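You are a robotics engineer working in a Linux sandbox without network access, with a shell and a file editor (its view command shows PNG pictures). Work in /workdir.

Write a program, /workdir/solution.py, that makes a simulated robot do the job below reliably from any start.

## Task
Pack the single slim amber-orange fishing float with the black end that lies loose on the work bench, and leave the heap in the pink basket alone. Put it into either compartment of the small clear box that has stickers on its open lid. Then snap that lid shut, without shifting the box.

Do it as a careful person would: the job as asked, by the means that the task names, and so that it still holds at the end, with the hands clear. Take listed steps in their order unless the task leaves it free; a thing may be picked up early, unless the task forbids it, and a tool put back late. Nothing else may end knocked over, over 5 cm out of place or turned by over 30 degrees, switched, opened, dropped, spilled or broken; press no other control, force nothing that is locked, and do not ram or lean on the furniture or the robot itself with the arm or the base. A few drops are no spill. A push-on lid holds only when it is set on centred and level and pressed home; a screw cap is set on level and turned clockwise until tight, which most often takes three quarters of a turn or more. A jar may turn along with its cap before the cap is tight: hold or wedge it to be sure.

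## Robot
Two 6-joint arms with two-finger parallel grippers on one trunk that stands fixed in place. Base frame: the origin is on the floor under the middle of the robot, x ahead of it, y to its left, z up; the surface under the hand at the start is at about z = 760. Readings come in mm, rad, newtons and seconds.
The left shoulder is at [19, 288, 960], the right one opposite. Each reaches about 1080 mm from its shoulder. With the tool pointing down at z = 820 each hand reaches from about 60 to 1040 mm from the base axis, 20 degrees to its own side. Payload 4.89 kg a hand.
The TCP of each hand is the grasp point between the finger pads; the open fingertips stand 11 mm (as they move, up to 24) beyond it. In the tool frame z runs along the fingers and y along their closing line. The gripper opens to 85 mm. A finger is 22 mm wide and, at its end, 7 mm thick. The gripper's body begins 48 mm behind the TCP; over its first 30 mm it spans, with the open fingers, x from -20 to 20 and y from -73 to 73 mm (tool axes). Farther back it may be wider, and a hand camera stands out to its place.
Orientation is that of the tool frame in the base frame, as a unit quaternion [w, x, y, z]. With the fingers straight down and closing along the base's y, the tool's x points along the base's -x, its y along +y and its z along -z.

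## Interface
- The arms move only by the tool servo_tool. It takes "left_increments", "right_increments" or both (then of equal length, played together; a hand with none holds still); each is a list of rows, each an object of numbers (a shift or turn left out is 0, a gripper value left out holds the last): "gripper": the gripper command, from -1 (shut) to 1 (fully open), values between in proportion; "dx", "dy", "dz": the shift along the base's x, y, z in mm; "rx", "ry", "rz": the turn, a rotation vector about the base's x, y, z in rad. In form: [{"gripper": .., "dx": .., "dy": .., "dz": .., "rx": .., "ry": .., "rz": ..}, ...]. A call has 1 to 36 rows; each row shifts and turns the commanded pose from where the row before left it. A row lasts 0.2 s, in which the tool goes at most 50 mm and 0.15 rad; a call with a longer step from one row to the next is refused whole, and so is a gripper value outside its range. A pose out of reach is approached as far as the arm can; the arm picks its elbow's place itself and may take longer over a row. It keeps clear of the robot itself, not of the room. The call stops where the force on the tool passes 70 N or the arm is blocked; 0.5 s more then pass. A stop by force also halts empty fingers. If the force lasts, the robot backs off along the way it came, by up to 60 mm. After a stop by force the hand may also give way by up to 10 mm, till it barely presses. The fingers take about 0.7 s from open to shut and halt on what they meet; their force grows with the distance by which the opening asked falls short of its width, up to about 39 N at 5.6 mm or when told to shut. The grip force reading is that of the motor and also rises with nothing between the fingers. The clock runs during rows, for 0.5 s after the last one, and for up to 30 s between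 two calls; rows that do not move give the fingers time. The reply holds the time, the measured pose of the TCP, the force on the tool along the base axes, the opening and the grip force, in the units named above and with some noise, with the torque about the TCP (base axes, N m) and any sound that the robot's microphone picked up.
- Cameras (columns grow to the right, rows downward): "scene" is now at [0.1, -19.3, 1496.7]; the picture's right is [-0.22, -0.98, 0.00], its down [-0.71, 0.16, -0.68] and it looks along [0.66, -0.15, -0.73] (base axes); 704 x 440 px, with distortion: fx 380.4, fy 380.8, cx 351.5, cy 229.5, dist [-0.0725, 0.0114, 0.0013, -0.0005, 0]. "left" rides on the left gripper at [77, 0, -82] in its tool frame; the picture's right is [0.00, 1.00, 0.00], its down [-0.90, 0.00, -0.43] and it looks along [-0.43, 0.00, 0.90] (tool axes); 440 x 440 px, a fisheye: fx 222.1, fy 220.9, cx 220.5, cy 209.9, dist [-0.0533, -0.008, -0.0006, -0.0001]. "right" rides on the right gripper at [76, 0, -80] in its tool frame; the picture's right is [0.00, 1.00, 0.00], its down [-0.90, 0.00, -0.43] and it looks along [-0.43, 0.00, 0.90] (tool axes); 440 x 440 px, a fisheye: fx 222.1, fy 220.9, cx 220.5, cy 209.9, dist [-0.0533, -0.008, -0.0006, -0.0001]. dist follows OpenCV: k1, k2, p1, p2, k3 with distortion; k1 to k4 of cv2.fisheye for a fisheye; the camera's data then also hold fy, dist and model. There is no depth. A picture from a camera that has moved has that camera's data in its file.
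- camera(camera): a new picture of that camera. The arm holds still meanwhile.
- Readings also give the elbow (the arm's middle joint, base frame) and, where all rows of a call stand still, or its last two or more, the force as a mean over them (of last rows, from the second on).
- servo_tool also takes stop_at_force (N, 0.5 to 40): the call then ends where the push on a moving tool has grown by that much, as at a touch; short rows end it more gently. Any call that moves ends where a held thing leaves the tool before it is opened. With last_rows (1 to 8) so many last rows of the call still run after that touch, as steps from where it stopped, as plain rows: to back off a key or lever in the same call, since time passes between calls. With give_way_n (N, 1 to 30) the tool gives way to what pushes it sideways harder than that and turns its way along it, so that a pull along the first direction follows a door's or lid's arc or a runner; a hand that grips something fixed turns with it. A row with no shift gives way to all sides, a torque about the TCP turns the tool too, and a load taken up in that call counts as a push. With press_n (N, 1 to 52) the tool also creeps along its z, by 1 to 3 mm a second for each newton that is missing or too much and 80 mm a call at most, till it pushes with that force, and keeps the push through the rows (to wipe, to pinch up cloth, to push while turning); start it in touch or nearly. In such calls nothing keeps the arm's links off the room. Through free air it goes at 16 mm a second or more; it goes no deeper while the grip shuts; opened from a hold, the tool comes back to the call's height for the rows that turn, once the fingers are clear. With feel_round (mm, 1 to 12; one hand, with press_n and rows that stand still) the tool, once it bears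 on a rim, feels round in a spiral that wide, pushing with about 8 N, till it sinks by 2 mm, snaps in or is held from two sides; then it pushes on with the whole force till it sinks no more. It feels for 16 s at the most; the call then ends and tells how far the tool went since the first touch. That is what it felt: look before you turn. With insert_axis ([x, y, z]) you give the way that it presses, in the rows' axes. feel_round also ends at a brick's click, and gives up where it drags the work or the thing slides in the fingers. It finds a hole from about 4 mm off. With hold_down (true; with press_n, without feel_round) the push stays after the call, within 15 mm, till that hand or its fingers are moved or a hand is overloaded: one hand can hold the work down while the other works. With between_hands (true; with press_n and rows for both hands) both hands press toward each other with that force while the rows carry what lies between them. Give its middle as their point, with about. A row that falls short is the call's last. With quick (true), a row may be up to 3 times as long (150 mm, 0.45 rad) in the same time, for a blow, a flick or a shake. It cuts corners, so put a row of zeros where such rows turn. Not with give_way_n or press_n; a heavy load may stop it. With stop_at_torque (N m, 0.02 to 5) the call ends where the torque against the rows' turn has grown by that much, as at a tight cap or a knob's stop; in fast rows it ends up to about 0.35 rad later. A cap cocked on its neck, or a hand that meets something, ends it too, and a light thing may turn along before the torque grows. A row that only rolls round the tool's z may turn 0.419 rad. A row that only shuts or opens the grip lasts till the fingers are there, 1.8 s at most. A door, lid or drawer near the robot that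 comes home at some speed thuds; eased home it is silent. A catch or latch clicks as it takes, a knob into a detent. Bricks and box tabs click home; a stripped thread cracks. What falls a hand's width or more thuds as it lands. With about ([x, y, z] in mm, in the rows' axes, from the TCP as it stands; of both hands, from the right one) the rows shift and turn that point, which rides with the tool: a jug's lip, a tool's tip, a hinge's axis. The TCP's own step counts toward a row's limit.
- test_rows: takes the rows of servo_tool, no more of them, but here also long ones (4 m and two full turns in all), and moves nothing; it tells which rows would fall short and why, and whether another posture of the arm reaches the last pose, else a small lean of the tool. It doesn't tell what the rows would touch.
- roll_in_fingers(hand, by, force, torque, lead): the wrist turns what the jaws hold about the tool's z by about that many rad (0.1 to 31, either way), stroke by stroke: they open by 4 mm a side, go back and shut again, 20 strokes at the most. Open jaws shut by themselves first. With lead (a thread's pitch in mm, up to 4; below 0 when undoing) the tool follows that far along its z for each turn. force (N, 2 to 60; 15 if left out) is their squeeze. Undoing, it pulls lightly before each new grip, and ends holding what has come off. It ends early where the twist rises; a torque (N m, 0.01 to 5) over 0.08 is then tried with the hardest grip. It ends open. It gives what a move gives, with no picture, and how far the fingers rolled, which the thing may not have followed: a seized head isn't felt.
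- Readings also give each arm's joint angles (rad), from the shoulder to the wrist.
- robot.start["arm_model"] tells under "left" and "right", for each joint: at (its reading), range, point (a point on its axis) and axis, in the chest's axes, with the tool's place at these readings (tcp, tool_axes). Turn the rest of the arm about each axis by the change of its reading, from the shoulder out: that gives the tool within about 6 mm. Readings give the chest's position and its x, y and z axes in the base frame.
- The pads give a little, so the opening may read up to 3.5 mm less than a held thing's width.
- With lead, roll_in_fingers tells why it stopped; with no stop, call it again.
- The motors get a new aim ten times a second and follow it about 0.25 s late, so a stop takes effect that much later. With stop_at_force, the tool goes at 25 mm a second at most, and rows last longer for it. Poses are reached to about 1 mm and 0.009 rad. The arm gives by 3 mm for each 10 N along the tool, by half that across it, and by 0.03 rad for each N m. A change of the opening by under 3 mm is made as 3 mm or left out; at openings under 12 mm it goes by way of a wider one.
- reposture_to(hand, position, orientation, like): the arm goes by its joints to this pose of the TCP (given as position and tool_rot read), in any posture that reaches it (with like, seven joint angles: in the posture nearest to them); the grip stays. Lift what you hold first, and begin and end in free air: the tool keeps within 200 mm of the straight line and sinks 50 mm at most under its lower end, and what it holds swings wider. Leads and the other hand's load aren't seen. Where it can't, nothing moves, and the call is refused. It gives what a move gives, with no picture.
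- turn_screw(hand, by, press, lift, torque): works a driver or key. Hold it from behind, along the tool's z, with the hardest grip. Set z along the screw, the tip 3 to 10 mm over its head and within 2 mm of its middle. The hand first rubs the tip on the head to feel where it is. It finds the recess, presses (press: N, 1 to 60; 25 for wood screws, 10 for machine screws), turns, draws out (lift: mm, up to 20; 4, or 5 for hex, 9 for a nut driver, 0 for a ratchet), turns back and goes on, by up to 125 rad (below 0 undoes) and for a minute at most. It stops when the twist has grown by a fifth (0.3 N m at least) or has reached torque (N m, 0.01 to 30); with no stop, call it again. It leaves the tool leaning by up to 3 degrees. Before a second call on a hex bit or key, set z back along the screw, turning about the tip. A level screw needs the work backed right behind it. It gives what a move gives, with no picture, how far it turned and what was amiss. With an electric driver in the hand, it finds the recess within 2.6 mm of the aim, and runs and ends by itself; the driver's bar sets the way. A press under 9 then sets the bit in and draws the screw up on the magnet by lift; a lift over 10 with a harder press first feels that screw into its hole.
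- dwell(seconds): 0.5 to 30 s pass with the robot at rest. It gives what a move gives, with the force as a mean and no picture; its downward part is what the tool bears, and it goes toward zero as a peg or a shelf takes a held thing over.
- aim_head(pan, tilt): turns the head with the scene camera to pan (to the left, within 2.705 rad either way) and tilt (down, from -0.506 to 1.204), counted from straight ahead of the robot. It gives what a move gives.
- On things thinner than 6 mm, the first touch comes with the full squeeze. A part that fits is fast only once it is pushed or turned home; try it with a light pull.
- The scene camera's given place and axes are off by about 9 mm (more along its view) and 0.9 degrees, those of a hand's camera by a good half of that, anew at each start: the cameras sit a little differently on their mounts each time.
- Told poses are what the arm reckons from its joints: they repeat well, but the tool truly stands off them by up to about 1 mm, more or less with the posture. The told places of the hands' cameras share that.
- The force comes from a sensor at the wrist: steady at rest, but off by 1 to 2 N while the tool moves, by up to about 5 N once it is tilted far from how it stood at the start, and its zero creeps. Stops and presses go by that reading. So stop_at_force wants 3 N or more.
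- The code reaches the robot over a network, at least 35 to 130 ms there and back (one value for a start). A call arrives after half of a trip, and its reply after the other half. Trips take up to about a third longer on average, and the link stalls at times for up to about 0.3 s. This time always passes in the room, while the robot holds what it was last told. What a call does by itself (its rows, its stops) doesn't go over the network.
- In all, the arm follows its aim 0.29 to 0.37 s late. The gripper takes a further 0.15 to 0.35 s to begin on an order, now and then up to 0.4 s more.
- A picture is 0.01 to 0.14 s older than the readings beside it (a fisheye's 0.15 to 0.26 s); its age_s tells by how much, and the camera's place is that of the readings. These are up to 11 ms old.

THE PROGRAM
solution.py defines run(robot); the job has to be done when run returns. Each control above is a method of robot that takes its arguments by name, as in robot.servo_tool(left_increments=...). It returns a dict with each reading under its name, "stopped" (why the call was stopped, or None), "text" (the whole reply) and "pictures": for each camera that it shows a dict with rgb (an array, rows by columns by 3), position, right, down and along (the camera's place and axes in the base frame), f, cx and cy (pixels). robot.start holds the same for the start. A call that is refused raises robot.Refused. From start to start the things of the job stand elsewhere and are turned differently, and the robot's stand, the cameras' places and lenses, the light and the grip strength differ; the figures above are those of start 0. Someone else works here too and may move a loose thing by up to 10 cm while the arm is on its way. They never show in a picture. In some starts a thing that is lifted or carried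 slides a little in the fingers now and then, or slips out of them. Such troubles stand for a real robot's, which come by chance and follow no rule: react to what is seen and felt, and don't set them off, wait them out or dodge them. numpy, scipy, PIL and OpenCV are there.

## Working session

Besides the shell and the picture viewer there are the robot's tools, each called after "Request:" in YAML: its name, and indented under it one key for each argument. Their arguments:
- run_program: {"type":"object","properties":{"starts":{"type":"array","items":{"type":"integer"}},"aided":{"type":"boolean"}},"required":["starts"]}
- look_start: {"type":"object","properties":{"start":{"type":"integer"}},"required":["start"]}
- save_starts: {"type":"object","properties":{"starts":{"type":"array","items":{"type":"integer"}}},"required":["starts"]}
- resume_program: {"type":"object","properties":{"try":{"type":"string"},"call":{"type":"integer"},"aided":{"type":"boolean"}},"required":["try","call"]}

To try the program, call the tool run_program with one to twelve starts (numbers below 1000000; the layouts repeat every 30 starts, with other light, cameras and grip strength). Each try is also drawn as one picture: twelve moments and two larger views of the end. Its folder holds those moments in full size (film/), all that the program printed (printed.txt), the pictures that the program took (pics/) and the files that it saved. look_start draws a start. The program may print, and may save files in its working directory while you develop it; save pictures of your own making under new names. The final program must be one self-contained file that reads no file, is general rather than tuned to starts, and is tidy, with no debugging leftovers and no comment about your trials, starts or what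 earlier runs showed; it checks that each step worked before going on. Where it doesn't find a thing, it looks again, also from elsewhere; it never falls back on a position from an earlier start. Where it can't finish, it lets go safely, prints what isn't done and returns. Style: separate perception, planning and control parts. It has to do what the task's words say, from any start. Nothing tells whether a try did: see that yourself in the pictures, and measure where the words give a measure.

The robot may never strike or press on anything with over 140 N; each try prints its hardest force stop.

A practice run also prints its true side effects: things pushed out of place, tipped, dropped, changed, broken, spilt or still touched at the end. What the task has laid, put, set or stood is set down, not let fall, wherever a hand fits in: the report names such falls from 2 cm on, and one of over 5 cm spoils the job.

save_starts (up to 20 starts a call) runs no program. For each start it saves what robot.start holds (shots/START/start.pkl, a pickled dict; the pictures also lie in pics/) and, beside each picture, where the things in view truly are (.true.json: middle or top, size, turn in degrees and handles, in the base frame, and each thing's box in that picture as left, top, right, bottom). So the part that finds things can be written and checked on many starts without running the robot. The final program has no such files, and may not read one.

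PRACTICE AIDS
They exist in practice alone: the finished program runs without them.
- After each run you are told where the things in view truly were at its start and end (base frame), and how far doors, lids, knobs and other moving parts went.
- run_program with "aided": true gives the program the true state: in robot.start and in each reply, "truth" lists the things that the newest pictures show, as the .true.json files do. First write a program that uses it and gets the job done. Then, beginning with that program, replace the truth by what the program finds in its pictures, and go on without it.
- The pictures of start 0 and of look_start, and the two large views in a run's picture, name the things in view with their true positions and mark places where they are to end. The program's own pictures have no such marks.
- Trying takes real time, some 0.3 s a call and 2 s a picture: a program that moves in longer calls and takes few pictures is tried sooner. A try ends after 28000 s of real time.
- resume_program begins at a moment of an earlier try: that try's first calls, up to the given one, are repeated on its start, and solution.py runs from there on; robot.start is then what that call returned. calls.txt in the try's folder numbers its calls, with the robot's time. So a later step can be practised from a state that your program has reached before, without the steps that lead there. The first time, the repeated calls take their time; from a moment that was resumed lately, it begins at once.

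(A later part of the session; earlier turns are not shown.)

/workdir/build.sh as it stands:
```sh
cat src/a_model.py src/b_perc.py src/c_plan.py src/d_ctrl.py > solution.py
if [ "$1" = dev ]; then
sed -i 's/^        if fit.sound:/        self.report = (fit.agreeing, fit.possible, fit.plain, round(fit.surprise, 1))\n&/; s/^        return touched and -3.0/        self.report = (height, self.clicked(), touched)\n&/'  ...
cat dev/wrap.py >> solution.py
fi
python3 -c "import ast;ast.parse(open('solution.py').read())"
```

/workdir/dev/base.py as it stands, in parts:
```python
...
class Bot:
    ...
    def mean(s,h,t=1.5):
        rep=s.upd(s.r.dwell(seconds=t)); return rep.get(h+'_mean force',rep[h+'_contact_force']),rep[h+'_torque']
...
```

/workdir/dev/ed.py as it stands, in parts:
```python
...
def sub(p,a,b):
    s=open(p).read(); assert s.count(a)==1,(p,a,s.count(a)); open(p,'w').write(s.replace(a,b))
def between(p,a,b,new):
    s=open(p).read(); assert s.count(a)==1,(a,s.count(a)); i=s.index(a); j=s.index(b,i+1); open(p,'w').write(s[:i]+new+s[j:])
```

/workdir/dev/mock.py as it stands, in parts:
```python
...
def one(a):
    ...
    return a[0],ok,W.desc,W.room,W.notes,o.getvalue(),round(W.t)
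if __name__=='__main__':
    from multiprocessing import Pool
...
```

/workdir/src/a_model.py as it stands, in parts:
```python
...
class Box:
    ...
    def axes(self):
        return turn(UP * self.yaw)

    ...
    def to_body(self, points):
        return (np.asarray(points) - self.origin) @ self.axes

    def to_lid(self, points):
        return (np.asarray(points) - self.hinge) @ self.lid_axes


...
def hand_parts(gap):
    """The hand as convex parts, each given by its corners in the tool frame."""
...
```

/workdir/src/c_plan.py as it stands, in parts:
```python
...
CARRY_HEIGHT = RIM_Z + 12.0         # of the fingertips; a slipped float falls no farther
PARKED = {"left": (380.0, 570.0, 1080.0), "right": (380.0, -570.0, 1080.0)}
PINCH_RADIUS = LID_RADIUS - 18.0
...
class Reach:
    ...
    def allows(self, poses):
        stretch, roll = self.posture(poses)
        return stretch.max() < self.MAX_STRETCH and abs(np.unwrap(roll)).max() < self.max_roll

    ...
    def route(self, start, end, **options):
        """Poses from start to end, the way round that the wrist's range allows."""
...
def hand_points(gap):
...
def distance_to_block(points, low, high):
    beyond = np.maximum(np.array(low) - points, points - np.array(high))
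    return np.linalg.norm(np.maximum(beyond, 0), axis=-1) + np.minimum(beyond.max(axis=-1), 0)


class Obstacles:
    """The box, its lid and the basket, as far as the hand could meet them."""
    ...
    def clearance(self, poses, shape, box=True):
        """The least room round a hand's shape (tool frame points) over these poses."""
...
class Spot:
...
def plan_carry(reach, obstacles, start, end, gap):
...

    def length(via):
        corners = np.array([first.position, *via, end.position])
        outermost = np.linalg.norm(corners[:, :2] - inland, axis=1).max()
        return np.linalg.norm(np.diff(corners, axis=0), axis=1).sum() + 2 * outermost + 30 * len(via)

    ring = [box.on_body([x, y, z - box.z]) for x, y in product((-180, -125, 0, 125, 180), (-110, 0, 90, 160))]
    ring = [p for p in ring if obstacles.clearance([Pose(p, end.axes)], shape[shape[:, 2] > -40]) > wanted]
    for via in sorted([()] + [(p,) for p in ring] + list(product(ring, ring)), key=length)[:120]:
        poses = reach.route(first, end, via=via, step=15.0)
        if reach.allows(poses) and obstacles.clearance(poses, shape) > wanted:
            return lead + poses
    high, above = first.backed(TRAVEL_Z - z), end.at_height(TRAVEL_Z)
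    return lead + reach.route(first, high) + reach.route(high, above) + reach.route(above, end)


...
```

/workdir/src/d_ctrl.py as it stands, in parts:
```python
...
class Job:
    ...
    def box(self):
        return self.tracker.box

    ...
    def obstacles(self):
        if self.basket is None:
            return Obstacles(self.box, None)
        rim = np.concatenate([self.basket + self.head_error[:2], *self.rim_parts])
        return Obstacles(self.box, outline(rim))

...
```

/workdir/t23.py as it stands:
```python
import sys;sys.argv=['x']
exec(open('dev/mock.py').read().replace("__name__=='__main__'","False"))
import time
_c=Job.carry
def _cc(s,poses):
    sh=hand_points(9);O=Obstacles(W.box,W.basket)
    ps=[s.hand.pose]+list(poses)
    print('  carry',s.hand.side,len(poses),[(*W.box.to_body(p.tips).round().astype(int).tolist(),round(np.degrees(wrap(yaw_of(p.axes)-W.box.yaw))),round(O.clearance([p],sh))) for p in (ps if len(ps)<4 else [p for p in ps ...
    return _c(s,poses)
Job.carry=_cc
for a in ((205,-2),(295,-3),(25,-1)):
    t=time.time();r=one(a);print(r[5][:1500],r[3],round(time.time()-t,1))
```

```bash
cd /workdir && cat src/a_model.py && cat src/d_ctrl.py | sed -n 1,330p
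```

```text
"""Pack the loose amber float into the stickered box and snap its lid shut.

The head camera finds the float, the box and the basket roughly; the hand
cameras measure them closely.  The float is carried low and set down in a
compartment.  The lid's hinge is stiffer than the light box's hold on the
bench, so the lid is pinched at a corner and turned about its hinge until it
leans well forward, and only then pushed down and pressed home.

Lengths are in mm, angles in rad, forces in N, all in the base frame.
"""
from dataclasses import dataclass, replace
from itertools import product

import cv2
import numpy as np
from scipy.spatial.transform import Rotation

# =============================================================================
# Shapes of the things and of the hand
# =============================================================================

SIDES = ("left", "right")
UP = np.array([0.0, 0.0, 1.0])

BENCH_Z = 760.0
WORK_AREA = (330.0, 1000.0, -620.0, 560.0)      # x from, x to, y from, y to
BENCH_AREA = (300.0, 1400.0, -800.0, 800.0)

FLOAT_RADIUS = 4.6
FLOAT_LENGTH = 49.0
FLOAT_BODY_AREA = 205.0     # the amber part, seen from above

# Box frame: x along the hinge, y towards it, z up from the bench.
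RIM_X, RIM_Y, RIM_Z = 62.2, 43.3, 30.0
BOX_FLOOR = 3.3
DIVIDER_X = 2.0
HINGE_Y = 46.0
LID_RADIUS = 90.0           # from the hinge to the lid's free edge
LID_DEPTH = 6.4             # from the lid's rim to its outer face
LID_OPEN = np.radians(120.0)

BASKET_FOOT, BASKET_TOP = 30.0, 135.0           # above the bench
BASKET_FLARE = 35.0

TIP = 24.0                  # nearly shut fingertips beyond the TCP
FULL_GAP = 85.0


class Failure(Exception):
    """A step of the job could not be done."""


def wrap(angle):
    return (angle + np.pi) % (2 * np.pi) - np.pi


def unit(vector):
    return vector / np.maximum(np.linalg.norm(vector, axis=-1, keepdims=True), 1e-9)


def turn(vector):
    return Rotation.from_rotvec(vector).as_matrix()


def heading(angle):
    return np.array([np.cos(angle), np.sin(angle), 0.0])


def pointing_down(yaw):
    """Tool axes with the fingers down; the hand camera looks towards `yaw`."""
    return turn(UP * yaw) @ np.diag([-1.0, 1.0, -1.0])


@dataclass(frozen=True)
class Pose:
    position: np.ndarray
    axes: np.ndarray

    @classmethod
    def at_tips(cls, tips, axes):
        return cls(tips - TIP * axes[:, 2], axes)

    @property
    def tips(self):
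        return self.position + TIP * self.axes[:, 2]

    def shifted(self, by):
        return Pose(self.position + by, self.axes)

    def backed(self, distance):
        return self.shifted(-distance * self.axes[:, 2])

    def at_height(self, z):
        return self.shifted(UP * (z - self.position[2]))


@dataclass(frozen=True)
class Box:
    x: float
    y: float
    z: float
    yaw: float
    lid: float

    @property
    def origin(self):
        return np.array([self.x, self.y, self.z])

    @property
    def axes(self):
        return turn(UP * self.yaw)

    @property
    def hinge(self):
        return self.on_body([0.0, HINGE_Y, RIM_Z])

    @property
    def lid_axes(self):
        """Along the hinge, from it to the free edge, and out of the outer face."""
        c, s = np.cos(self.lid), np.sin(self.lid)
        return self.axes @ np.array([[1, 0, 0], [0, -c, s], [0, s, c]])

    def on_body(self, points):
        return self.origin + np.asarray(points) @ self.axes.T

    def on_lid(self, points):
        return self.hinge + np.asarray(points) @ self.lid_axes.T

    def to_body(self, points):
        return (np.asarray(points) - self.origin) @ self.axes

    def to_lid(self, points):
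        return (np.asarray(points) - self.hinge) @ self.lid_axes


@dataclass(frozen=True)
class Float:
    middle: np.ndarray      # of its amber body
    yaw: float


def on_bench(point):
    """The middle of a float that lies on the bench under a point."""
    return np.array([point[0], point[1], BENCH_Z + FLOAT_RADIUS])


def tip_retreat(gap):
    """How far the fingertips draw back as they open."""
    return 13.0 * (gap / FULL_GAP) ** 2.5


def hand_parts(gap):
    """The hand as convex parts, each given by its corners in the tool frame."""
    half, tip = gap / 2, TIP - tip_retreat(gap)

    def prism(outline, x_from, x_to):
        return np.array([(x, y, z) for x in (x_from, x_to) for y, z in outline])

    finger = [(half, tip), (half + 7.5, tip), (half + 17, tip - 38), (half, tip - 38)]
    link = [(half, tip - 38), (half + 17, tip - 38), (half + 32, tip - 48),
            (68, -65), (68, -92), (10, -92)]
    parts = []
    for sign in (1, -1):
        parts.append(prism([(sign * y, z) for y, z in finger], -11, 11))
        parts.append(prism([(sign * y, z) for y, z in link], -20, 20))
    parts.append(prism([(-42, -62), (42, -62), (42, -240), (-42, -240)], -42, 42))
    parts.append(prism([(-25, -68), (25, -68), (25, -115), (-25, -115)], 42, 100))
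    return parts


# =============================================================================
# Control
# =============================================================================

class Retry(Exception):
    """Something is not as expected; the step is worth doing again."""


class Link:
    """The robot, its newest readings and the sounds that it has heard."""

    def __init__(self, robot):
        self.robot = robot
        self.readings = dict(robot.start)
        self.sounds = []

    def call(self, control, **arguments):
        try:
            reply = getattr(self.robot, control)(**arguments)
        except self.robot.Refused as refusal:
            raise Failure(f"the robot refused {control}: {refusal}") from refusal
        self.readings.update(reply)
        if reply.get("heard"):
            self.sounds.append(str(reply["heard"]))
        return reply

    def picture(self, camera):
        return self.call("camera", camera=camera)["pictures"][camera]


class Hand:
    MAX_ROWS = 36
    MAX_TURN = 0.14

    def __init__(self, link, side):
        self.link, self.side = link, side
        self.reach = Reach(link.robot.start, side)

    @property
    def pose(self):
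        w, x, y, z = self.link.readings[f"{self.side}_tool_rot"]
        position = np.array(self.link.readings[f"{self.side}_position"], float)
        return Pose(position, Rotation.from_quat([x, y, z, w]).as_matrix())

    @property
    def gap(self):
        return self.link.readings[f"{self.side}_finger_gap"]

    def _rows(self, poses, step):
        rows, last = [], self.pose
        for pose in poses:
            shift = pose.position - last.position
            spin = Rotation.from_matrix(pose.axes @ last.axes.T).as_rotvec()
            count = int(max(np.linalg.norm(shift) / step, np.linalg.norm(spin) / self.MAX_TURN)) + 1
            values = np.concatenate([shift, spin]) / count
            rows += [dict(zip(("dx", "dy", "dz", "rx", "ry", "rz"), map(float, values)))] * count
            last = pose
        return rows

    def _servo(self, rows, **options):
        """Play rows as far as the arm can follow them; gives the reason of a stop, or None."""
        for first in range(0, len(rows), self.MAX_ROWS):
            part = {f"{self.side}_increments": rows[first:first + self.MAX_ROWS]}
            reply = self.link.call("servo_tool", **part, **options)
            if reply["stopped"] or "out of reach" in reply["text"]:
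                return reply["stopped"]
        return None

    def feel(self, poses, force, step=4.0):
        """Move gently along poses; True where a touch or a loss ended the move."""
        return self._servo(self._rows(poses, step), stop_at_force=force) is not None

    def move(self, poses, step=46.0):
        """Move along poses through free air and come to rest."""
        stopped = self._servo(self._rows(poses, step) + [{"dz": 0.0}] * 2)
        askew = Rotation.from_matrix(self.pose.axes @ poses[-1].axes.T).magnitude()
        if stopped or askew > 0.06 or np.linalg.norm(self.pose.position - poses[-1].position) > 6.0:
            raise Retry(f"the {self.side} hand did not get to its place ({stopped or 'fell short'})")

    def lift(self, height):
        self._servo(self._rows([self.pose.shifted(height * UP)], 15.0))

    def back_off(self):
        self.move([self.pose.backed(100)], step=25.0)

    def way_to(self, goal):
        """Poses up to a safe height, across, and down to the goal."""
        start = self.pose
        high, above = (p.at_height(max(p.position[2], TRAVEL_Z)) for p in (start, goal))
        middle = (high.position + above.position) / 2
        inward = unit((self.reach.base - middle) * (1, 1, 0))
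        for via in ((), (middle + 50 * inward,), (middle + 120 * inward,)):
            across = self.reach.route(high, above, via=via, step=45.0, turn_step=0.135)
            if self.reach.posture(across)[0].max() < self.reach.MAX_STRETCH:
                break
        rise = [high] if high.position[2] > start.position[2] + 1 else []
        return rise + across + [goal]

    def travel(self, goal):
        self.move(self.way_to(goal))

    def can_follow(self, poses):
        """The robot's own word on whether it can take these poses without meeting itself."""
        picked = [poses[i] for i in np.unique(np.linspace(0, len(poses) - 1, 16).astype(int))]
        rows, last = [], self.pose
        for pose in picked:
            spin = Rotation.from_matrix(pose.axes @ last.axes.T).as_rotvec()
            values = np.concatenate([pose.position - last.position, spin])
            rows.append(dict(zip(("dx", "dy", "dz", "rx", "ry", "rz"), map(float, values))))
            last = pose
        return "fall short" not in self.link.call("test_rows", **{f"{self.side}_increments": rows})["text"]

    def grip(self, gap):
        self._servo([{"gripper": float(np.clip(2 * gap / FULL_GAP - 1, -1, 1))}])

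    def press_harder(self):
        """Aim slowly a little deeper, which adds some 4 N; gives the push."""
        self._servo([{"dz": -0.3}] * 4)
        return self.link.readings[f"{self.side}_contact_force"][2]

    def park(self):
        self.travel(Pose(np.array(PARKED[self.side]), pointing_down(0.0)))


class Job:
    ATTEMPTS = 8

    def __init__(self, robot):
        self.link = Link(robot)
        self.hands = {side: Hand(self.link, side) for side in SIDES}
        self.hand = None            # the working hand; the other one is parked
        self.tracker = BoxTracker(Box(0.0, 0.0, BENCH_Z, 0.0, LID_OPEN))
        self.box_in_doubt = False
        self.basket = None          # its outline as the head camera has it
        self.rim_parts = []         # outlines of its parts from close by
        self.head_error = np.zeros(3)
        self.float_guess = None
        self.first_place = None     # where the float was first seen from close by
        self.held = None            # the Grasp while the float is in the hand
        self.open_steps = ["the float is not in the box", "the lid is not snapped shut"]

    @property
    def box(self):
        return self.tracker.box

    @property
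    def obstacles(self):
        if self.basket is None:
            return Obstacles(self.box, None)
        rim = np.concatenate([self.basket + self.head_error[:2], *self.rim_parts])
        return Obstacles(self.box, outline(rim))

    def run(self):
        self.persist(self.find_box)
        self.persist(self.pack_float)
        self.open_steps.pop(0)
        self.persist(self.close_lid)
        self.open_steps.pop(0)

    def persist(self, step):
        """Repeat a step until it reports itself done, every third time from the parked pose."""
        for attempt in range(1, self.ATTEMPTS + 1):
            try:
                if attempt % 3 == 0 and self.hand is not None and self.held is None:
                    self.hand.park()
                if step():
                    return
            except Retry as reason:
                print(f"Trying again: {reason}.")
        raise Failure("too many attempts")

    def use(self, side):
        if self.hand is not None and self.hand.side != side:
            self.hand.park()
        self.hand = self.hands[side]

    def nearest_side(self, point):
        return min(SIDES, key=lambda side: np.linalg.norm((self.hands[side].reach.base - point)[:2]))

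    # ---- looking ------------------------------------------------------------

    def hand_view(self):
        view = View(self.link.picture(self.hand.side), self.hand.pose, self.hand.gap)
        view.mount = self.tracker.mount(self.hand.side)
        return view

    def head_views(self):
        for hand in self.hands.values():
            hand.park()
        for pan, tilt in ((0.0, 0.85), (0.35, 0.95), (-0.35, 0.95)):
            self.link.call("aim_head", pan=pan, tilt=tilt)
            yield View(self.link.picture("scene"))

    def view_of(self, target, yaw, z=TRAVEL_Z):
        """A picture by the working hand from above the target, or None if out of reach."""
        pose = viewing_pose(self.hand.reach, target, yaw, z)
        if pose is None:
            return None
        self.hand.travel(pose)
        if self.held is None and self.hand.gap < FULL_GAP - 10:
            self.hand.grip(FULL_GAP)
        return self.hand_view()

    def sweep_views(self):
        """Pictures by the hands from above the whole work area."""
        for side, y in (("left", 230.0), ("left", 0.0), ("right", -230.0)):
            self.use(side)
            for x, yaw in ((520.0, 0.0), (720.0, 0.0), (620.0, 1.6 * (1 if side == "right" else -1))):
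                view = self.view_of(np.array([x, y, BENCH_Z]), yaw, TRAVEL_Z + 80)
                if view is not None:
                    yield view

    def find_box(self):
        """Find the box with the stickers, and on the way the basket and the float."""
        for view in self.head_views():
            if self.basket is None:
                self.basket = find_basket(view, BENCH_AREA)
            floats = self.loose_floats(view, WORK_AREA, 2.0)
            self.float_guess = floats[0].middle if floats else self.float_guess
            for rough in search_boxes(view, WORK_AREA, 2.5, count=2):
                self.tracker = BoxTracker(rough)
                self.use(self.carrying_side(floats[0]) if floats else self.nearest_side(rough.origin))
                if self.inspect_box(known=False):
                    error = self.box.origin - rough.origin
                    self.head_error = error * (np.linalg.norm(error) < 50)
                    self.measure_basket(self.box.origin, 170.0)
                    return True
        for view in self.sweep_views():
            self.tracker = BoxTracker(search_boxes(view, area_around(view.position, 220), 2.0)[0])
            if self.recognise_box(view) and self.inspect_box():
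                return True
        raise Failure("the box with the stickers was not found")

    def recognise_box(self, view):
        """Search a picture afresh for the box; its stickers tell it from other boxes."""
        found = find_stickered_box(view, area_around(self.box.origin, 130), self.box.lid)
        if found is None:
            return False
        tracker = BoxTracker(found)
        if not tracker.update(view, self.hand.side) or sticker_match(view, tracker.box) < 0.5:
            return False
        self.tracker = tracker
        return True

    def inspect_box(self, known=True):
        """Measure the box, from several sides where the hand's camera is not yet calibrated."""
        stations = [(0.0, 0.0), (np.pi / 2, 60.0), (np.pi, 0.0)]
        if wrap(yaw_of(self.hand.pose.axes) - self.box.yaw - np.pi / 2) >= 0:
            stations.reverse()
        seen = False
        for _ in range(2):
            for angle, rise in stations + [(-np.pi / 2, 60.0)]:
                view = self.view_of(self.box.on_body([0, 15, 0]), self.box.yaw + angle, TRAVEL_Z + rise)
                if view is None:
                    continue
                if (known and self.tracker.update(view, self.hand.side)) or self.recognise_box(view):
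                    known = seen = True
                    if self.tracker.knows_camera(self.hand.side):
                        return True
            if not seen:
                break
        return seen

    def confirm_box(self):
        if not self.inspect_box():
            self.find_box()
        self.box_in_doubt = False

    def check_box(self, view):
        """Where a picture has the box's place in plain sight, the box has to be there."""
        in_sight = edge_visibility(view, self.box)[1].sum() >= 45
        if in_sight and not self.tracker.update(view, self.hand.side):
            self.box_in_doubt = True
            raise Retry("the box is not where it was")

    def measure_basket(self, place, radius):
        """Before work near the basket, add a close look at its rim to the head's rough outline."""
        distance = self.obstacles.from_basket(place + BASKET_TOP * UP)
        if self.basket is None or distance > radius:
            return
        x, y = self.basket.mean(axis=0) - place[:2]
        bearing, yaw = np.arctan2(y, x), yaw_of(self.hand.pose.axes)
        target = place + max(0.0, distance - 50) * heading(bearing)
        view = self.view_of(target, yaw + wrap(2 * (bearing + np.pi / 2 - yaw)) / 2)
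        part = find_basket(view, area_around(target, 200)) if view else None
        if part is not None:
            self.rim_parts.append(part)

    def loose_floats(self, view, area, step):
        """The floats in a picture that are not of the basket's heap."""
        rim = 0.9 * BASKET_TOP * UP
        return [f for f in find_floats(view, area, step) if self.obstacles.from_basket(f.middle + rim) > -10]

    def look_for_float(self, guess):
        """Look down on a place from several sides for the float."""
        if viewing_pose(self.hand.reach, guess, 0.0, TRAVEL_Z) is None:
            self.use(self.nearest_side(guess))
        yaw = yaw_of(self.hand.pose.axes)
        for spin in (0.0, 1.6, -1.6):
            view = self.view_of(guess, yaw + spin)
            floats = self.loose_floats(view, area_around(guess, 150), 0.7) if view else []
            if floats and np.linalg.norm(floats[0].middle - guess) < 45:
                return floats[0], view
            if floats:
                guess = floats[0].middle
        return None

    def float_guesses(self):
        if self.float_guess is not None:
            yield self.float_guess
        for view in self.head_views():
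            yield from (f.middle + self.head_error for f in self.loose_floats(view, WORK_AREA, 2.0)[:2])
        yield self.box.on_body([0, 60, FLOAT_RADIUS])
        for view in self.sweep_views():
            yield from (f.middle for f in self.loose_floats(view, area_around(view.position, 260), 1.0)[:1])

    def locate_float(self):
        for guess in self.float_guesses():
            sighting = self.look_for_float(guess)
            if sighting:
                thing, view = sighting
                if np.all(abs(self.box.to_body(thing.middle)[:2]) < (RIM_X + 15, RIM_Y + 15)):
                    thing = self.with_height(thing, view)
                self.float_guess = on_bench(thing.middle)
                if self.first_place is None:
                    self.first_place = self.float_guess
                return thing
        raise Failure("the float was not found")

    def with_height(self, thing, view):
```

```bash
cd /workdir && sed -n 331,620p src/d_ctrl.py
```

```text
        """In or on the box the float's height is not known; a second picture gives it."""
        targets = list(self.box.on_body([(-60, -40, 0), (60, -40, 0)]))
        targets.sort(key=lambda target: -np.linalg.norm(target - view.position))
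        for target in targets + list(self.box.on_body([(0, -100, 0), (0, 30, 0)])):
            other = self.view_of(target, self.box.yaw + np.pi / 2)
            if other is None or np.linalg.norm(other.position - view.position) < 50:
                continue
            floats = find_floats(other, area_around(thing.middle, 70), 0.7)
            if floats:
                middle = cross_sights((view.centre, thing.middle), (other.centre, floats[0].middle))
                return Float(middle, thing.yaw)
        return Float(thing.middle + BOX_FLOOR * UP, thing.yaw)

    # ---- the float ----------------------------------------------------------

    def is_packed(self, thing):
        x, y, z = self.box.to_body(thing.middle)
        return abs(x) < RIM_X and abs(y) < RIM_Y and z < BOX_FLOOR + FLOAT_RADIUS + 7

    def carrying_side(self, thing):
        """The hand that can best take the float and, if possible, also put it in the box."""
        def cost(side):
            reach = self.hands[side].reach
            grasp = plan_grasp(reach, self.obstacles, thing)
            if grasp is None:
                return 1000 + np.linalg.norm(reach.base - thing.middle)
            delivers = plan_spot(reach, self.obstacles, 0.0, 0.0) is not None
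            busy = self.hand is not None and self.hand.side == side
            far_from_box = side != self.nearest_side(self.box.origin)
            return grasp.cost + 100 * (not delivers) - 3 * busy + 2 * far_from_box
        return min(SIDES, key=cost)

    def pack_float(self):
        """One round of fetching the float; True once it is seen lying in a compartment."""
        if self.box_in_doubt:
            self.confirm_box()
        if self.held is None:
            thing = self.locate_float()
            if self.is_packed(thing):
                return True
            self.measure_basket(thing.middle, 130.0)
            self.use(self.carrying_side(thing))
            if not self.tracker.knows_camera(self.hand.side):
                self.confirm_box()
            self.pick(thing)
        self.deliver()
        return self.is_packed(self.locate_float())

    def pick(self, thing):
        hand, obstacles = self.hand, self.obstacles
        grasp = plan_grasp(hand.reach, obstacles, thing) or plan_end_grasp(hand.reach, obstacles, thing)
        if grasp is None:
            raise Retry("there is no room to take the float")
        self.reach_for(grasp, thing)
        hand.grip(0.0)
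        if abs(hand.gap - grasp.width) > 3.2:
            hand.grip(grasp.gap)
            hand.back_off()
            raise Retry("the fingers did not close on the float")
        self.held = replace(grasp, pose=hand.pose)
        self.carry(self.held.lift)

    def reach_for(self, grasp, thing):
        """Bring the open fingers down round the float; by feel where there is little room."""
        hand = self.hand
        hand.travel(approach(grasp.pose))
        hand.grip(grasp.gap)
        hand.move([grasp.pose.backed(45)], step=25.0)
        try:
            pose = self.aim_at_float(grasp, thing).backed(-tip_retreat(grasp.gap))
            hand.move([pose.backed(45), pose.backed(14 if grasp.room > 5.0 else 40)], step=15.0)
            self.touch_down(pose, ease=max(1.5, 0.6 + tip_retreat(grasp.gap) - tip_retreat(grasp.width)))
        except Retry:
            hand.back_off()
            raise

    def aim_at_float(self, grasp, thing):
        """The grasp's pose, corrected by a last close picture."""
        view = self.hand_view()
        self.check_box(view)
        floats = find_floats(view, area_around(thing.middle, 130), 0.6, thing.middle[2])
        if not floats:
            raise Retry("the float is no longer under the hand")
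        shift, spin = floats[0].middle - thing.middle, wrap(2 * (floats[0].yaw - thing.yaw)) / 2
        if np.linalg.norm(shift) > 7 or abs(spin) > 0.2:
            self.float_guess = floats[0].middle
            raise Retry("the float has moved")
        axes = turn(UP * spin)
        return Pose(floats[0].middle + axes @ (grasp.pose.position - thing.middle), axes @ grasp.pose.axes)

    def touch_down(self, pose, early=5.0, ease=1.5):
        """Lower the fingertips onto the surface under a pose, then ease off it."""
        way = [pose.shifted(5 * UP), pose.shifted(-5 * UP)]
        for _ in range(2):
            touched = self.hand.feel(way, force=4.0, step=2.0)
            if self.hand.pose.position[2] < pose.position[2] + early:
                if touched:
                    self.hand.lift(ease)
                return
            way = way[1:]
        raise Retry("the hand met something above the surface")

    def check_hold(self):
        """The held float's place along the tool's x; looks at the box as well."""
        view = self.hand_view()
        offset = find_held_float(view, self.hand.pose)
        if offset is None:
            self.hand.grip(0.0)
        if self.hand.gap < 5.0:
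            self.held = None
            self.float_guess = on_bench(self.hand.pose.tips)
            raise Retry("the float slipped out of the fingers")
        self.check_box(view)
        return self.held.offset if offset is None else offset

    def carry(self, poses):
        try:
            self.hand.move(poses, step=25.0)
        except Retry:
            self.link.call("dwell", seconds=1.0)
            self.check_hold()
            raise

    def deliver(self):
        """Take the held float into a compartment, or to where it can be taken better."""
        hand = self.hand
        offset = self.check_hold()
        spot = None if self.held.by_ends else plan_spot(hand.reach, self.obstacles, self.held.lean, offset)
        if spot is None:
            self.lay_aside([hand] if self.held.by_ends else self.hands.values())
            return
        goal = over(spot.pose(self.box, offset))
        way = self.carrying_way(goal)
        halt = next(i for i, p in enumerate(way) if np.linalg.norm(p.position - goal.position) < 120)
        for leg in (way[:halt], way[halt:]) if halt > 3 else (way,):
            self.carry(leg)
            offset = self.check_hold()
        pose = spot.pose(self.box, offset)
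        self.carry([over(pose)])
        self.tracker.touched()
        self.set_down(pose)

    def carrying_way(self, goal):
        hand = self.hand
        if hand.pose.position[2] > TRAVEL_Z - 60:
            return hand.way_to(goal)
        return plan_carry(hand.reach, self.obstacles, hand.pose, goal, self.held.width + 1.0)

    def lay_aside(self, hands):
        """Lay the held float in the open, within the reach of these hands."""
        pose = plan_free_place([hand.reach for hand in hands], self.obstacles, self.held, self.first_place)
        if pose is None:
            raise Failure("there is no free place in reach to take the float anew")
        self.carry(self.carrying_way(over(pose)))
        self.set_down(pose)

    def set_down(self, pose):
        try:
            self.touch_down(pose, early=19.0)
        except Retry:
            self.hand.lift(40.0)
            self.box_in_doubt = True
            raise
        self.hand.grip(self.held.width + 6.0)
        self.held = None
        self.float_guess = on_bench(pose.tips)
        self.hand.move([self.hand.pose.shifted(50 * UP)], step=10.0)

    # ---- the lid ------------------------------------------------------------

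    def close_lid(self):
        """One round of closing the lid; True once it has snapped shut."""
        if self.box.lid > PUSH_FROM:
            self.use(self.pinching_side())
        self.confirm_box()
        if self.box.lid > PUSH_FROM:
            self.turn_lid()
        return self.snap_lid()

    def pinching_side(self):
        def cost(side):
            options = plan_pinches(self.hands[side].reach, self.obstacles)
            return (options[0][0] if options else 1000) + 1.0 * (side != self.hand.side)
        return min(SIDES, key=cost)

    def choose_pinch(self):
        for _, pinch in plan_pinches(self.hand.reach, self.obstacles)[:8]:
            way = pinch.way(self.box)
            if self.hand.can_follow(self.hand.way_to(way[0])[::4] + way):
                return pinch
        raise Failure("the hand cannot turn the lid")

    def turn_lid(self):
        hand, pinch = self.hand, self.choose_pinch()
        hand.travel(pinch.pose(self.box, self.box.lid).backed(75))
        hand.grip(24.0)
        try:
            for distance in (40.0, 0.0):
                goal = pinch.pose(self.box, self.box.lid).backed(distance)
                hand.move([goal.backed(30), goal], step=12.0)
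                if not self.tracker.update(self.hand_view(), hand.side):
                    raise Retry("the lid is not where it was")
            hand.move([pinch.pose(self.box, self.box.lid)])
            hand.grip(13.0)
            hand.grip(0.0)
            before = self.box
            self.tracker.touched()
            if not 3.0 < hand.gap < 10.0:
                raise Retry("the fingers did not close on the lid")
            stopped = hand.feel(pinch.swing(before)[1:], force=20.0)
            turned = np.arccos(min(1.0, abs(before.lid_axes[:, 2] @ hand.pose.axes[:, 1])))
            self.tracker.touched(lid=before.lid - turned)
            if stopped:
                raise Retry("the lid's turn was stopped")
            self.keep_box_at(before)
        finally:
            hand.grip(24.0)
            hand.move([hand.pose.backed(45)], step=12.0)
        if not self.tracker.update(self.hand_view(), hand.side) or self.box.lid > PUSH_FROM:
            raise Retry("the lid did not follow the hand")

    def keep_box_at(self, before):
        """With the lid still in the fingers, undo any creep of the box during the turn."""
        if self.tracker.update(self.hand_view(), self.hand.side):
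            shift = (before.origin - self.box.origin) * (1, 1, 0)
            if np.linalg.norm(shift) > 2.5:
                self.hand.feel([self.hand.pose.shifted(shift)], force=10.0, step=2.0)
                self.tracker.shifted(shift)
        self.tracker.touched()

    def snap_lid(self):
        quarter = plan_push(self.hand.reach, self.obstacles, yaw_of(self.hand.pose.axes))
        if quarter is None:
            self.use(next(side for side in SIDES if side != self.hand.side))
            raise Retry("this hand cannot push the lid")
        hand, way = self.hand, push_way(self.box, quarter)
        hand.travel(way[0].at_height(TRAVEL_Z))
        hand.grip(0.0)
        hand.move(way[:2], step=20.0)
        self.link.sounds.clear()
        try:
            touched = hand.feel(way[2:], force=4.0)
            self.tracker.touched(lid=0.0)
            if not touched or self.height_over_lid() > 8.0:
                raise Retry("the lid did not come to rest on its catch")
            for _ in range(22):
                if self.clicked() or hand.press_harder() > 50.0:
                    break
        finally:
            hand.lift(35.0)
        return self.lid_is_shut(way[-1])

    def clicked(self):
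        return any("click" in sound for sound in self.link.sounds)

    def height_over_lid(self):
        """How far the fingertips are above the top of a shut lid."""
        return self.hand.pose.tips[2] - (self.box.z + RIM_Z + LID_DEPTH)

    def lid_is_shut(self, pressed):
        """Whether the lid has stayed down at its front edge, by a light touch."""
        touched = self.hand.feel([pressed.shifted(18 * UP), pressed], force=3.5, step=2.0)
        height = self.height_over_lid()
        self.hand.lift(25.0)
        return touched and -3.0 < height < (3.5 if self.clicked() else 2.2)

    # ---- the end ------------------------------------------------------------

    def clear_hands(self):
        """Set down what is still held, and lift the working hand clear."""
        hand = self.hand
        if hand is None:
            return
        if self.held is not None:
            hand.feel([hand.pose.at_height(BENCH_Z + TIP - 2)], force=4.0)
            hand.grip(self.held.width + 6.0)
        hand.lift(max(0.0, TRAVEL_Z + 40 - hand.pose.position[2]))


def run(robot):
    job = Job(robot)
    try:
        job.run()
        print("Done: the float is in the box and the lid is snapped shut.")
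    except Failure as reason:
        print(f"Not done: {' and '.join(job.open_steps)} ({reason}).")
    finally:
        job.clear_hands()
```

```bash
cd /workdir && cat dev/lib.py; cat dev/ed.py; timeout 200 python3 t23.py
```

```text
from scipy.optimize import least_squares
import pickle,glob,numpy as np,os
src=''.join(open(f'/workdir/src/{n}.py').read() for n in('a_model','b_perc','c_plan','d_ctrl'))
exec(compile(src,'sol','exec'),globals())
def shots(run): return pickle.load(open(f'/workdir/runs/{run}/shots.pkl','rb'))
def pose_of(p):
    s=p['state'];c=p['cam'];w,x,y,z=s[c+'_tool_rot']
    return Pose(np.array(s[c+'_position'],float),Rotation.from_quat([x,y,z,w]).as_matrix())
def view_of(p):
    if p['cam']=='scene': return View(p)
    v=View(p,pose_of(p),p['state'][p['cam']+'_finger_gap'])
    if 'est' in p: v.mount=p['est'][1][5:11] if p['cam']=='left' else p['est'][1][11:17]
    return v
def tru(p,name):
    return next((t for t in p['truth'] if t['name']==name),None)
A,B,C,D=[f'/workdir/src/{n}.py' for n in('a_model','b_perc','c_plan','d_ctrl')];W='/workdir/dev/wrap.py'
def sub(p,a,b):
    s=open(p).read(); assert s.count(a)==1,(p,a,s.count(a)); open(p,'w').write(s.replace(a,b))
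def between(p,a,b,new):
    s=open(p).read(); assert s.count(a)==1,(a,s.count(a)); i=s.index(a); j=s.index(b,i+1); open(p,'w').write(s[:i]+new+s[j:])
  carry right 2 [(67, 431, 0, -16, 60), (67, 431, 5, -16, 60), (67, 431, 41, -16, 60)]
  carry right 32 [(124, 82, 41, 48, 6), (124, 67, 41, 50, 2), (124, 52, 41, 53, -2), (124, 37, 41, 56, -4), (124, 23, 41, 58, -3), (124, 8, 41, 61, 1), (117, 0, 41, 63, 9), (102, 0, 41, 66, 21)]
  carry right 9 [(-31, -1, 43, 90, 23)]
  carry right 1 [(-31, -1, 43, 90, 23), (-30, -2, 43, 90, 23)]
Done: the float is in the box and the lid is snapped shut.
 (-3.5, ['move', 'carry', '_cc', 'deliver']) 1.9
  carry right 2 [(100, 317, 0, -48, 60), (100, 317, 5, -48, 60), (100, 317, 41, -48, 60)]
  carry right 25 [(122, 35, 41, 18, 8), (123, 20, 41, 21, 2), (125, 5, 41, 24, -5), (117, -6, 41, 28, -4), (106, -16, 41, 31, 2), (95, -26, 41, 35, 9), (95, -26, 41, 35, 9)]
  carry right 16 [(95, -26, 41, 35, 9), (-30, -2, 43, 90, 23)]
  carry right 1 [(-30, -2, 43, 90, 23), (-31, -3, 43, 90, 23)]
Done: the float is in the box and the lid is snapped shut.
 (-5.0, ['move', 'carry', '_cc', 'deliver']) 2.4
  carry right 2 [(93, 407, 0, -41, 60), (93, 407, 5, -41, 60), (93, 407, 41, -41, 60)]
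  carry right 30 [(120, 67, 41, 38, 8), (121, 52, 41, 42, 7), (122, 38, 41, 45, 6), (123, 23, 41, 49, 7), (124, 8, 41, 52, 5), (103, 0, 41, 59, 25)]
  carry right 9 [(-30, -2, 43, 90, 23)]
  carry right 1 [(-30, -2, 43, 90, 23), (-29, -2, 43, 90, 22)]
Done: the float is in the box and the lid is snapped shut.
 (4.9, ['move', 'carry', '_cc', 'deliver']) 1.8
```

```bash
cd /workdir && cat > t24.py <<'E'
import sys;sys.argv=['x']
exec(open('dev/mock.py').read().replace("__name__=='__main__'","False"))
def dense(gap):
    from scipy.spatial import Delaunay
    out=[]
    for part in hand_parts(gap):
        lo,hi=part.min(0),part.max(0);lo[2]=max(lo[2],-130)
        g=np.stack(np.meshgrid(*[np.linspace(a,b,int((b-a)/3)+2) for a,b in zip(lo,hi)]),-1).reshape(-1,3)
        out.append(g[Delaunay(part).find_simplex(g,tol=1e-6)>=0])
    return np.concatenate(out)
DN=dense(10)
_p=plan_carry
def plan_carry(reach,obstacles,start,end,gap):
    r=_p(reach,obstacles,start,end,gap)
    O=Obstacles(W.box,W.basket)
    print('gap',gap,len(hand_points(gap)),len(DN))
    for p in r:
        c=[round(x,1) for x in (obstacles.clearance([p],hand_points(gap)),O.clearance([p],hand_points(gap)),O.clearance([p],hand_points(9)),O.clearance([p],DN))]
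        if min(c)<12:
            pts=p.position+DN@p.axes.T;d=distance_to_block(W.box.to_lid(pts),*O.LID);i=d.argmin()
            print(W.box.to_body(p.tips).round(),c,DN[i].round(),W.box.to_lid(pts[i]).round())
    return r
for a in ((205,-2),(295,-3),(25,-1)):
    r=one(a);print(r[5][:2500],r[3])
E
timeout 300 python3 t24.py
```

```text
gap 10.2 1777 42672
[123.  96.  41.] [16.3, 10.9, 10.9, 10.9] [ 42.  39. -62.] [ 66. 108.  -7.]
[124.  82.  41.] [10.4, 5.9, 5.9, 5.9] [ 20.  54. -47.] [71. 99.  9.]
[124.  67.  41.] [9.0, 2.0, 2.0, 2.0] [ 20.  57. -50.] [68. 94. -6.]
[124.  52.  41.] [13.9, -1.5, -1.5, -1.5] [  6.  57. -50.] [ 76.  91. -12.]
[124.  37.  41.] [11.9, -3.5, -3.5, -3.5] [-11.  65. -62.] [ 77. 103. -16.]
[124.  23.  41.] [12.3, -2.5, -2.5, -2.5] [-20.  68. -65.] [ 77. 101. -24.]
[124.   8.  41.] [14.4, 1.1, 1.1, 1.1] [-20.  68. -65.] [ 75.  93. -39.]
[117.   0.  41.] [22.3, 9.1, 9.1, 9.1] [-20.  57. -50.] [ 75.  72. -45.]
[72. -0. 42.] [11.5, 11.6, 11.6, 11.6] [-11.  11.  24.] [ 66.  -6. -34.]
[58. -0. 42.] [11.7, 11.8, 11.8, 11.8] [-11.  11.  24.] [ 50.  -6. -34.]
Done: the float is in the box and the lid is snapped shut.
 (-3.5, ['move', 'carry', 'deliver', 'pack_float'])
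gap 10.2 1777 42672
[122.  35.  41.] [24.5, 8.4, 8.4, 8.4] [ 20.  57. -50.] [ 86.  92. -11.]
[123.  20.  41.] [18.7, 2.2, 2.2, 2.2] [ 20.  68. -65.] [ 80. 102. -24.]
[125.   5.  41.] [11.4, -5.0, -5.0, -5.0] [ 20.  68. -65.] [ 78.  93. -39.]
[117.  -6.  41.] [12.7, -3.8, -3.8, -3.8] [  3.  68. -65.] [ 83.  90. -44.]
[106. -16.  41.] [18.4, 2.0, 2.0, 2.0] [-20.  68. -65.] [ 88.  90. -44.]
[ 95. -26.  41.] [19.0, 8.7, 8.7, 8.7] [-20.  68. -65.] [ 73.  84. -54.]
[ 84. -36.  41.] [11.6, 11.6, 11.7, 12.1] [-20.  68. -65.] [ 57.  78. -64.]
[ 73. -46.  41.] [10.9, 10.8, 10.8, 10.8] [-20.  45. -35.] [ 58.  38. -74.]
[ 61. -56.  41.] [10.9, 10.9, 10.8, 10.8] [-20.  45. -35.] [ 44.  33. -83.]
[ 50. -65.  41.] [11.9, 11.7, 11.9, 12.3] [-20.  45. -35.] [ 30.  27. -93.]
[-14. -59.  42.] [12.0, 11.9, 11.9, 11.9] [-11.  11.  24.] [-22. -36. -85.]
Done: the float is in the box and the lid is snapped shut.
 (-5.0, ['move', 'carry', 'deliver', 'pack_float'])
gap 10.2 1777 42672
[120.  67.  41.] [8.2, 8.1, 8.4, 8.2] [ 20.  54. -47.] [71. 96.  3.]
[121.  52.  41.] [12.3, 7.1, 7.1, 7.1] [ 17.  57. -50.] [ 70.  92. -10.]
[122.  38.  41.] [11.1, 5.9, 5.9, 5.9] [  3.  65. -62.] [ 74. 102. -18.]
[123.  23.  41.] [10.8, 6.6, 6.6, 6.6] [-11.  68. -65.] [ 80. 102. -24.]
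[124.   8.  41.] [10.0, 4.9, 4.9, 4.9] [-20.  68. -65.] [ 83.  96. -33.]
[73. -0. 41.] [11.6, 11.5, 11.5, 11.5] [-11.  11.  24.] [ 68.  -6. -33.]
[59. -1. 42.] [11.8, 11.8, 11.7, 11.8] [-11.  11.  24.] [ 52.  -6. -34.]
Done: the float is in the box and the lid is snapped shut.
 (4.9, ['move', 'carry', 'deliver', 'pack_float'])
```

```bash
cd /workdir && cp -r src src_bak_024 && cat > e.py <<'E'
exec(open('dev/ed.py').read())
between(C,'''    for via in sorted([()] + [(p,) for p in ring]''','''    high, above = first.backed''','''    berth = min(BASKET_BERTH, obstacles.clearance([first, end], shape, box=False))
    best, least = None, np.inf
    for via in sorted([()] + [(p,) for p in ring] + list(product(ring, ring)), key=length)[:120]:
        if length(via) >= least:
            break
        poses = reach.route(first, end, via=via, step=15.0)
        if reach.allows(poses) and obstacles.clearance(poses, shape) > wanted:
            cost = length(via) + 30 * max(0.0, berth - obstacles.clearance(poses, shape, box=False))
            if cost < least:
                best, least = poses, cost
    if best is not None:
        return lead + best
''')
sub(C,'''PARKED = {''','''BASKET_BERTH = 25.0                 # its outline is less sure than the box's
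PARKED = {''')
E
python3 e.py && timeout 300 python3 t23.py
```

```text
  carry right 2 [(67, 431, 0, -16, 60), (67, 431, 5, -16, 60), (67, 431, 41, -16, 60)]
  carry right 33 [(-153, 46, 41, 65, 46)]
  carry right 10 [(-31, -1, 43, 90, 23)]
  carry right 1 [(-31, -1, 43, 90, 23), (-30, -2, 43, 90, 23)]
Done: the float is in the box and the lid is snapped shut.
 (11.1, ['move', 'set_down', 'deliver', 'pack_float']) 3.1
  carry right 2 [(100, 317, 0, -48, 60), (100, 317, 5, -48, 60), (100, 317, 41, -48, 60)]
  carry right 25 [(-125, 82, 41, 44, 19)]
  carry right 12 [(-30, -2, 43, 90, 23)]
  carry right 1 [(-30, -2, 43, 90, 23), (-31, -3, 43, 90, 23)]
Done: the float is in the box and the lid is snapped shut.
 (11.0, ['move', 'set_down', 'deliver', 'pack_float']) 2.5
  carry right 2 [(93, 407, 0, -41, 60), (93, 407, 5, -41, 60), (93, 407, 41, -41, 60)]
  carry right 28 [(-125, 85, 41, 50, 17)]
  carry right 12 [(-30, -2, 43, 90, 23)]
  carry right 1 [(-30, -2, 43, 90, 23), (-29, -2, 43, 90, 22)]
Done: the float is in the box and the lid is snapped shut.
 (10.6, ['move', 'set_down', 'deliver', 'pack_float']) 2.5
```

```bash
cd /workdir && python3 - <<'E'
import json,glob
for s in (0,1,2,5):
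    f=glob.glob(f'shots/{s}/**/*scene.true.json',recursive=True)[0]
    d=json.load(open(f))
    L=d if isinstance(d,list) else d.get('things',d)
    print(s,[(t['name'],[round(x) for x in t.get('middle',t.get('top'))],[round(x) for x in t['size']]) for t in L if 'float' not in t['name']][:12])
E
cat > t25.py <<'E'
import sys;sys.argv=['x']
exec(open('dev/mock.py').read().replace("__name__=='__main__'","False"))
_p=plan_carry
P=[]
def plan_carry(reach,obstacles,start,end,gap):
    r=_p(reach,obstacles,start,end,gap)
    t=np.array([p.tips for p in r]);O=Obstacles(W.box,W.basket)
    P.append((round(t[:,0].min()-(W.basket.mean(0)[0]-939)),round(t[:,1].min()-(W.basket.mean(0)[1]+61)),round(t[:,1].max()-(W.basket.mean(0)[1]+61)),round(t[:,2].max()),round(O.clearance(r,hand_points(10),box=False)),round(O.clearance(r,hand_points(10)))))
    return r
for i in range(30):
    P.clear();r=one((i,-1));print(i,r[1],P,r[3][0],r[4],flush=True)
E
timeout 400 python3 t25.py
```

```text
0 True [(510, -46, 32, 803, 45, 13)] 11.2 []
1 True [(536, -110, 215, 803, 60, 13)] 11.3 []
2 True [(540, -199, 176, 803, 60, 8)] 7.9 []
3 True [(573, -157, 109, 803, 36, 8)] 9.7 []
4 True [(453, -45, 48, 803, 60, 12)] 11.2 []
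5 True [(507, 70, 230, 803, 60, 12)] 11.2 []
6 True [(511, -259, 38, 803, 25, 12)] 11.4 []
7 True [(464, -134, 92, 803, 60, 7)] 7.6 []
8 True [(499, -306, 152, 803, 32, 12)] 9.7 []
9 True [(523, -123, -14, 806, 36, 13)] 10.9 []
10 True [(557, 101, 194, 803, 24, 12)] 11.1 []
11 True [(574, -231, 108, 805, 60, 12)] 10.6 []
12 True [(536, -156, -32, 803, 60, 12)] 11.4 []
13 True [(515, 17, 171, 803, 60, 11)] 11.4 []
14 True [(558, 24, 184, 803, 60, 12)] 11.2 []
15 True [(664, -171, 131, 803, 22, 12)] 11.4 []
16 True [(530, -82, 128, 803, 60, 12)] 11.1 []
17 True [(490, 54, 171, 806, 52, 12)] 7.3 []
18 True [(528, -80, 155, 807, 35, 13)] 10.0 []
19 True [(531, -85, -32, 803, 31, 12)] 11.1 []
20 True [(526, -232, 201, 805, 60, 13)] 11.2 []
21 True [(586, -162, 84, 803, 29, 12)] 11.5 []
22 True [(531, -290, -61, 803, 60, 11)] 11.3 []
23 True [(555, 8, 39, 806, 27, 12)] 10.9 []
24 True [(545, -200, 204, 803, 60, 13)] 11.4 []
25 True [(471, -269, 181, 803, 60, 11)] 10.6 []
26 True [(543, -148, 15, 803, 37, 12)] 10.8 []
27 True [(560, -70, 174, 805, 60, 11)] 10.9 []
28 True [(656, -156, -40, 806, 25, 12)] 8.9 []
29 True [(662, -78, 111, 805, 25, 12)] 10.9 []Traceback (most recent call last):
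  File "<stdin>", line 6, in <module>
TypeError: 'NoneType' object is not iterable
```

View /workdir/start0/pics/000_scene.png

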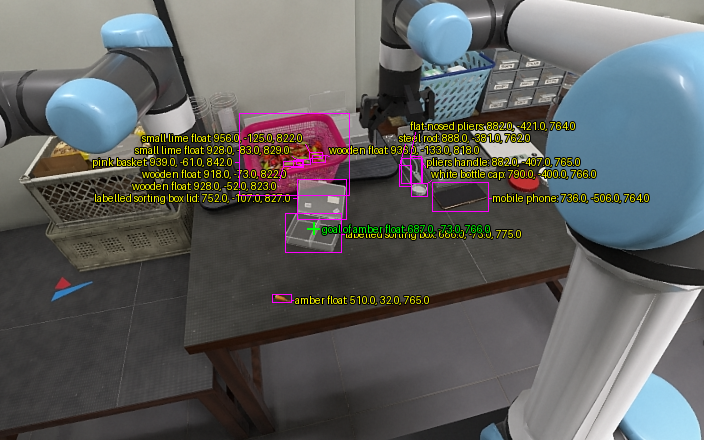

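```bash
cd /workdir && rm -f solution_final_candidate.txt && sh build.sh && awk 'length>110' solution.py && grep -c "_LOG\|_K\b\|truth\|pickle\|open(" solution.py; python3 -m pyflakes solution.py 2>&1 | head; (timeout 550 python3 dev/mock.py "range(120,300)" -2 | cut -c1-330)
```

```text
0
python3.13: No module named pyflakes
130 True ([50, 50], [591.0, 125.0, -125.0], [865.0, 146.0, -130.0])  ['aside-ends'] []
171 False ([50, 0], [751.0, -172.0, -23.0], [868.0, 98.0, 32.0])  ['aside-ends'] ['Not done: the float is not in the box and the lid is not snapped shut (there is no free place in reach to take the float anew).']
220 False ([50, 50], [591.0, 125.0, -125.0], [920.0, 152.0, -166.0])  ['aside-ends'] ['Trying again: there is no room to take the float.', 'Not done: the float is not in the box and the lid is not snapped shut (there is no free place in reach to take the float anew).']
250 True ([50, 50], [591.0, 125.0, -125.0], [885.0, 150.0, -171.0])  ['aside-ends'] []
298 True ([0, -50], [678.0, -229.0, 129.0], [761.0, -22.0, 85.0])  ['aside-ends'] []
178 of 180 time [117.  135.1 176. ]
```

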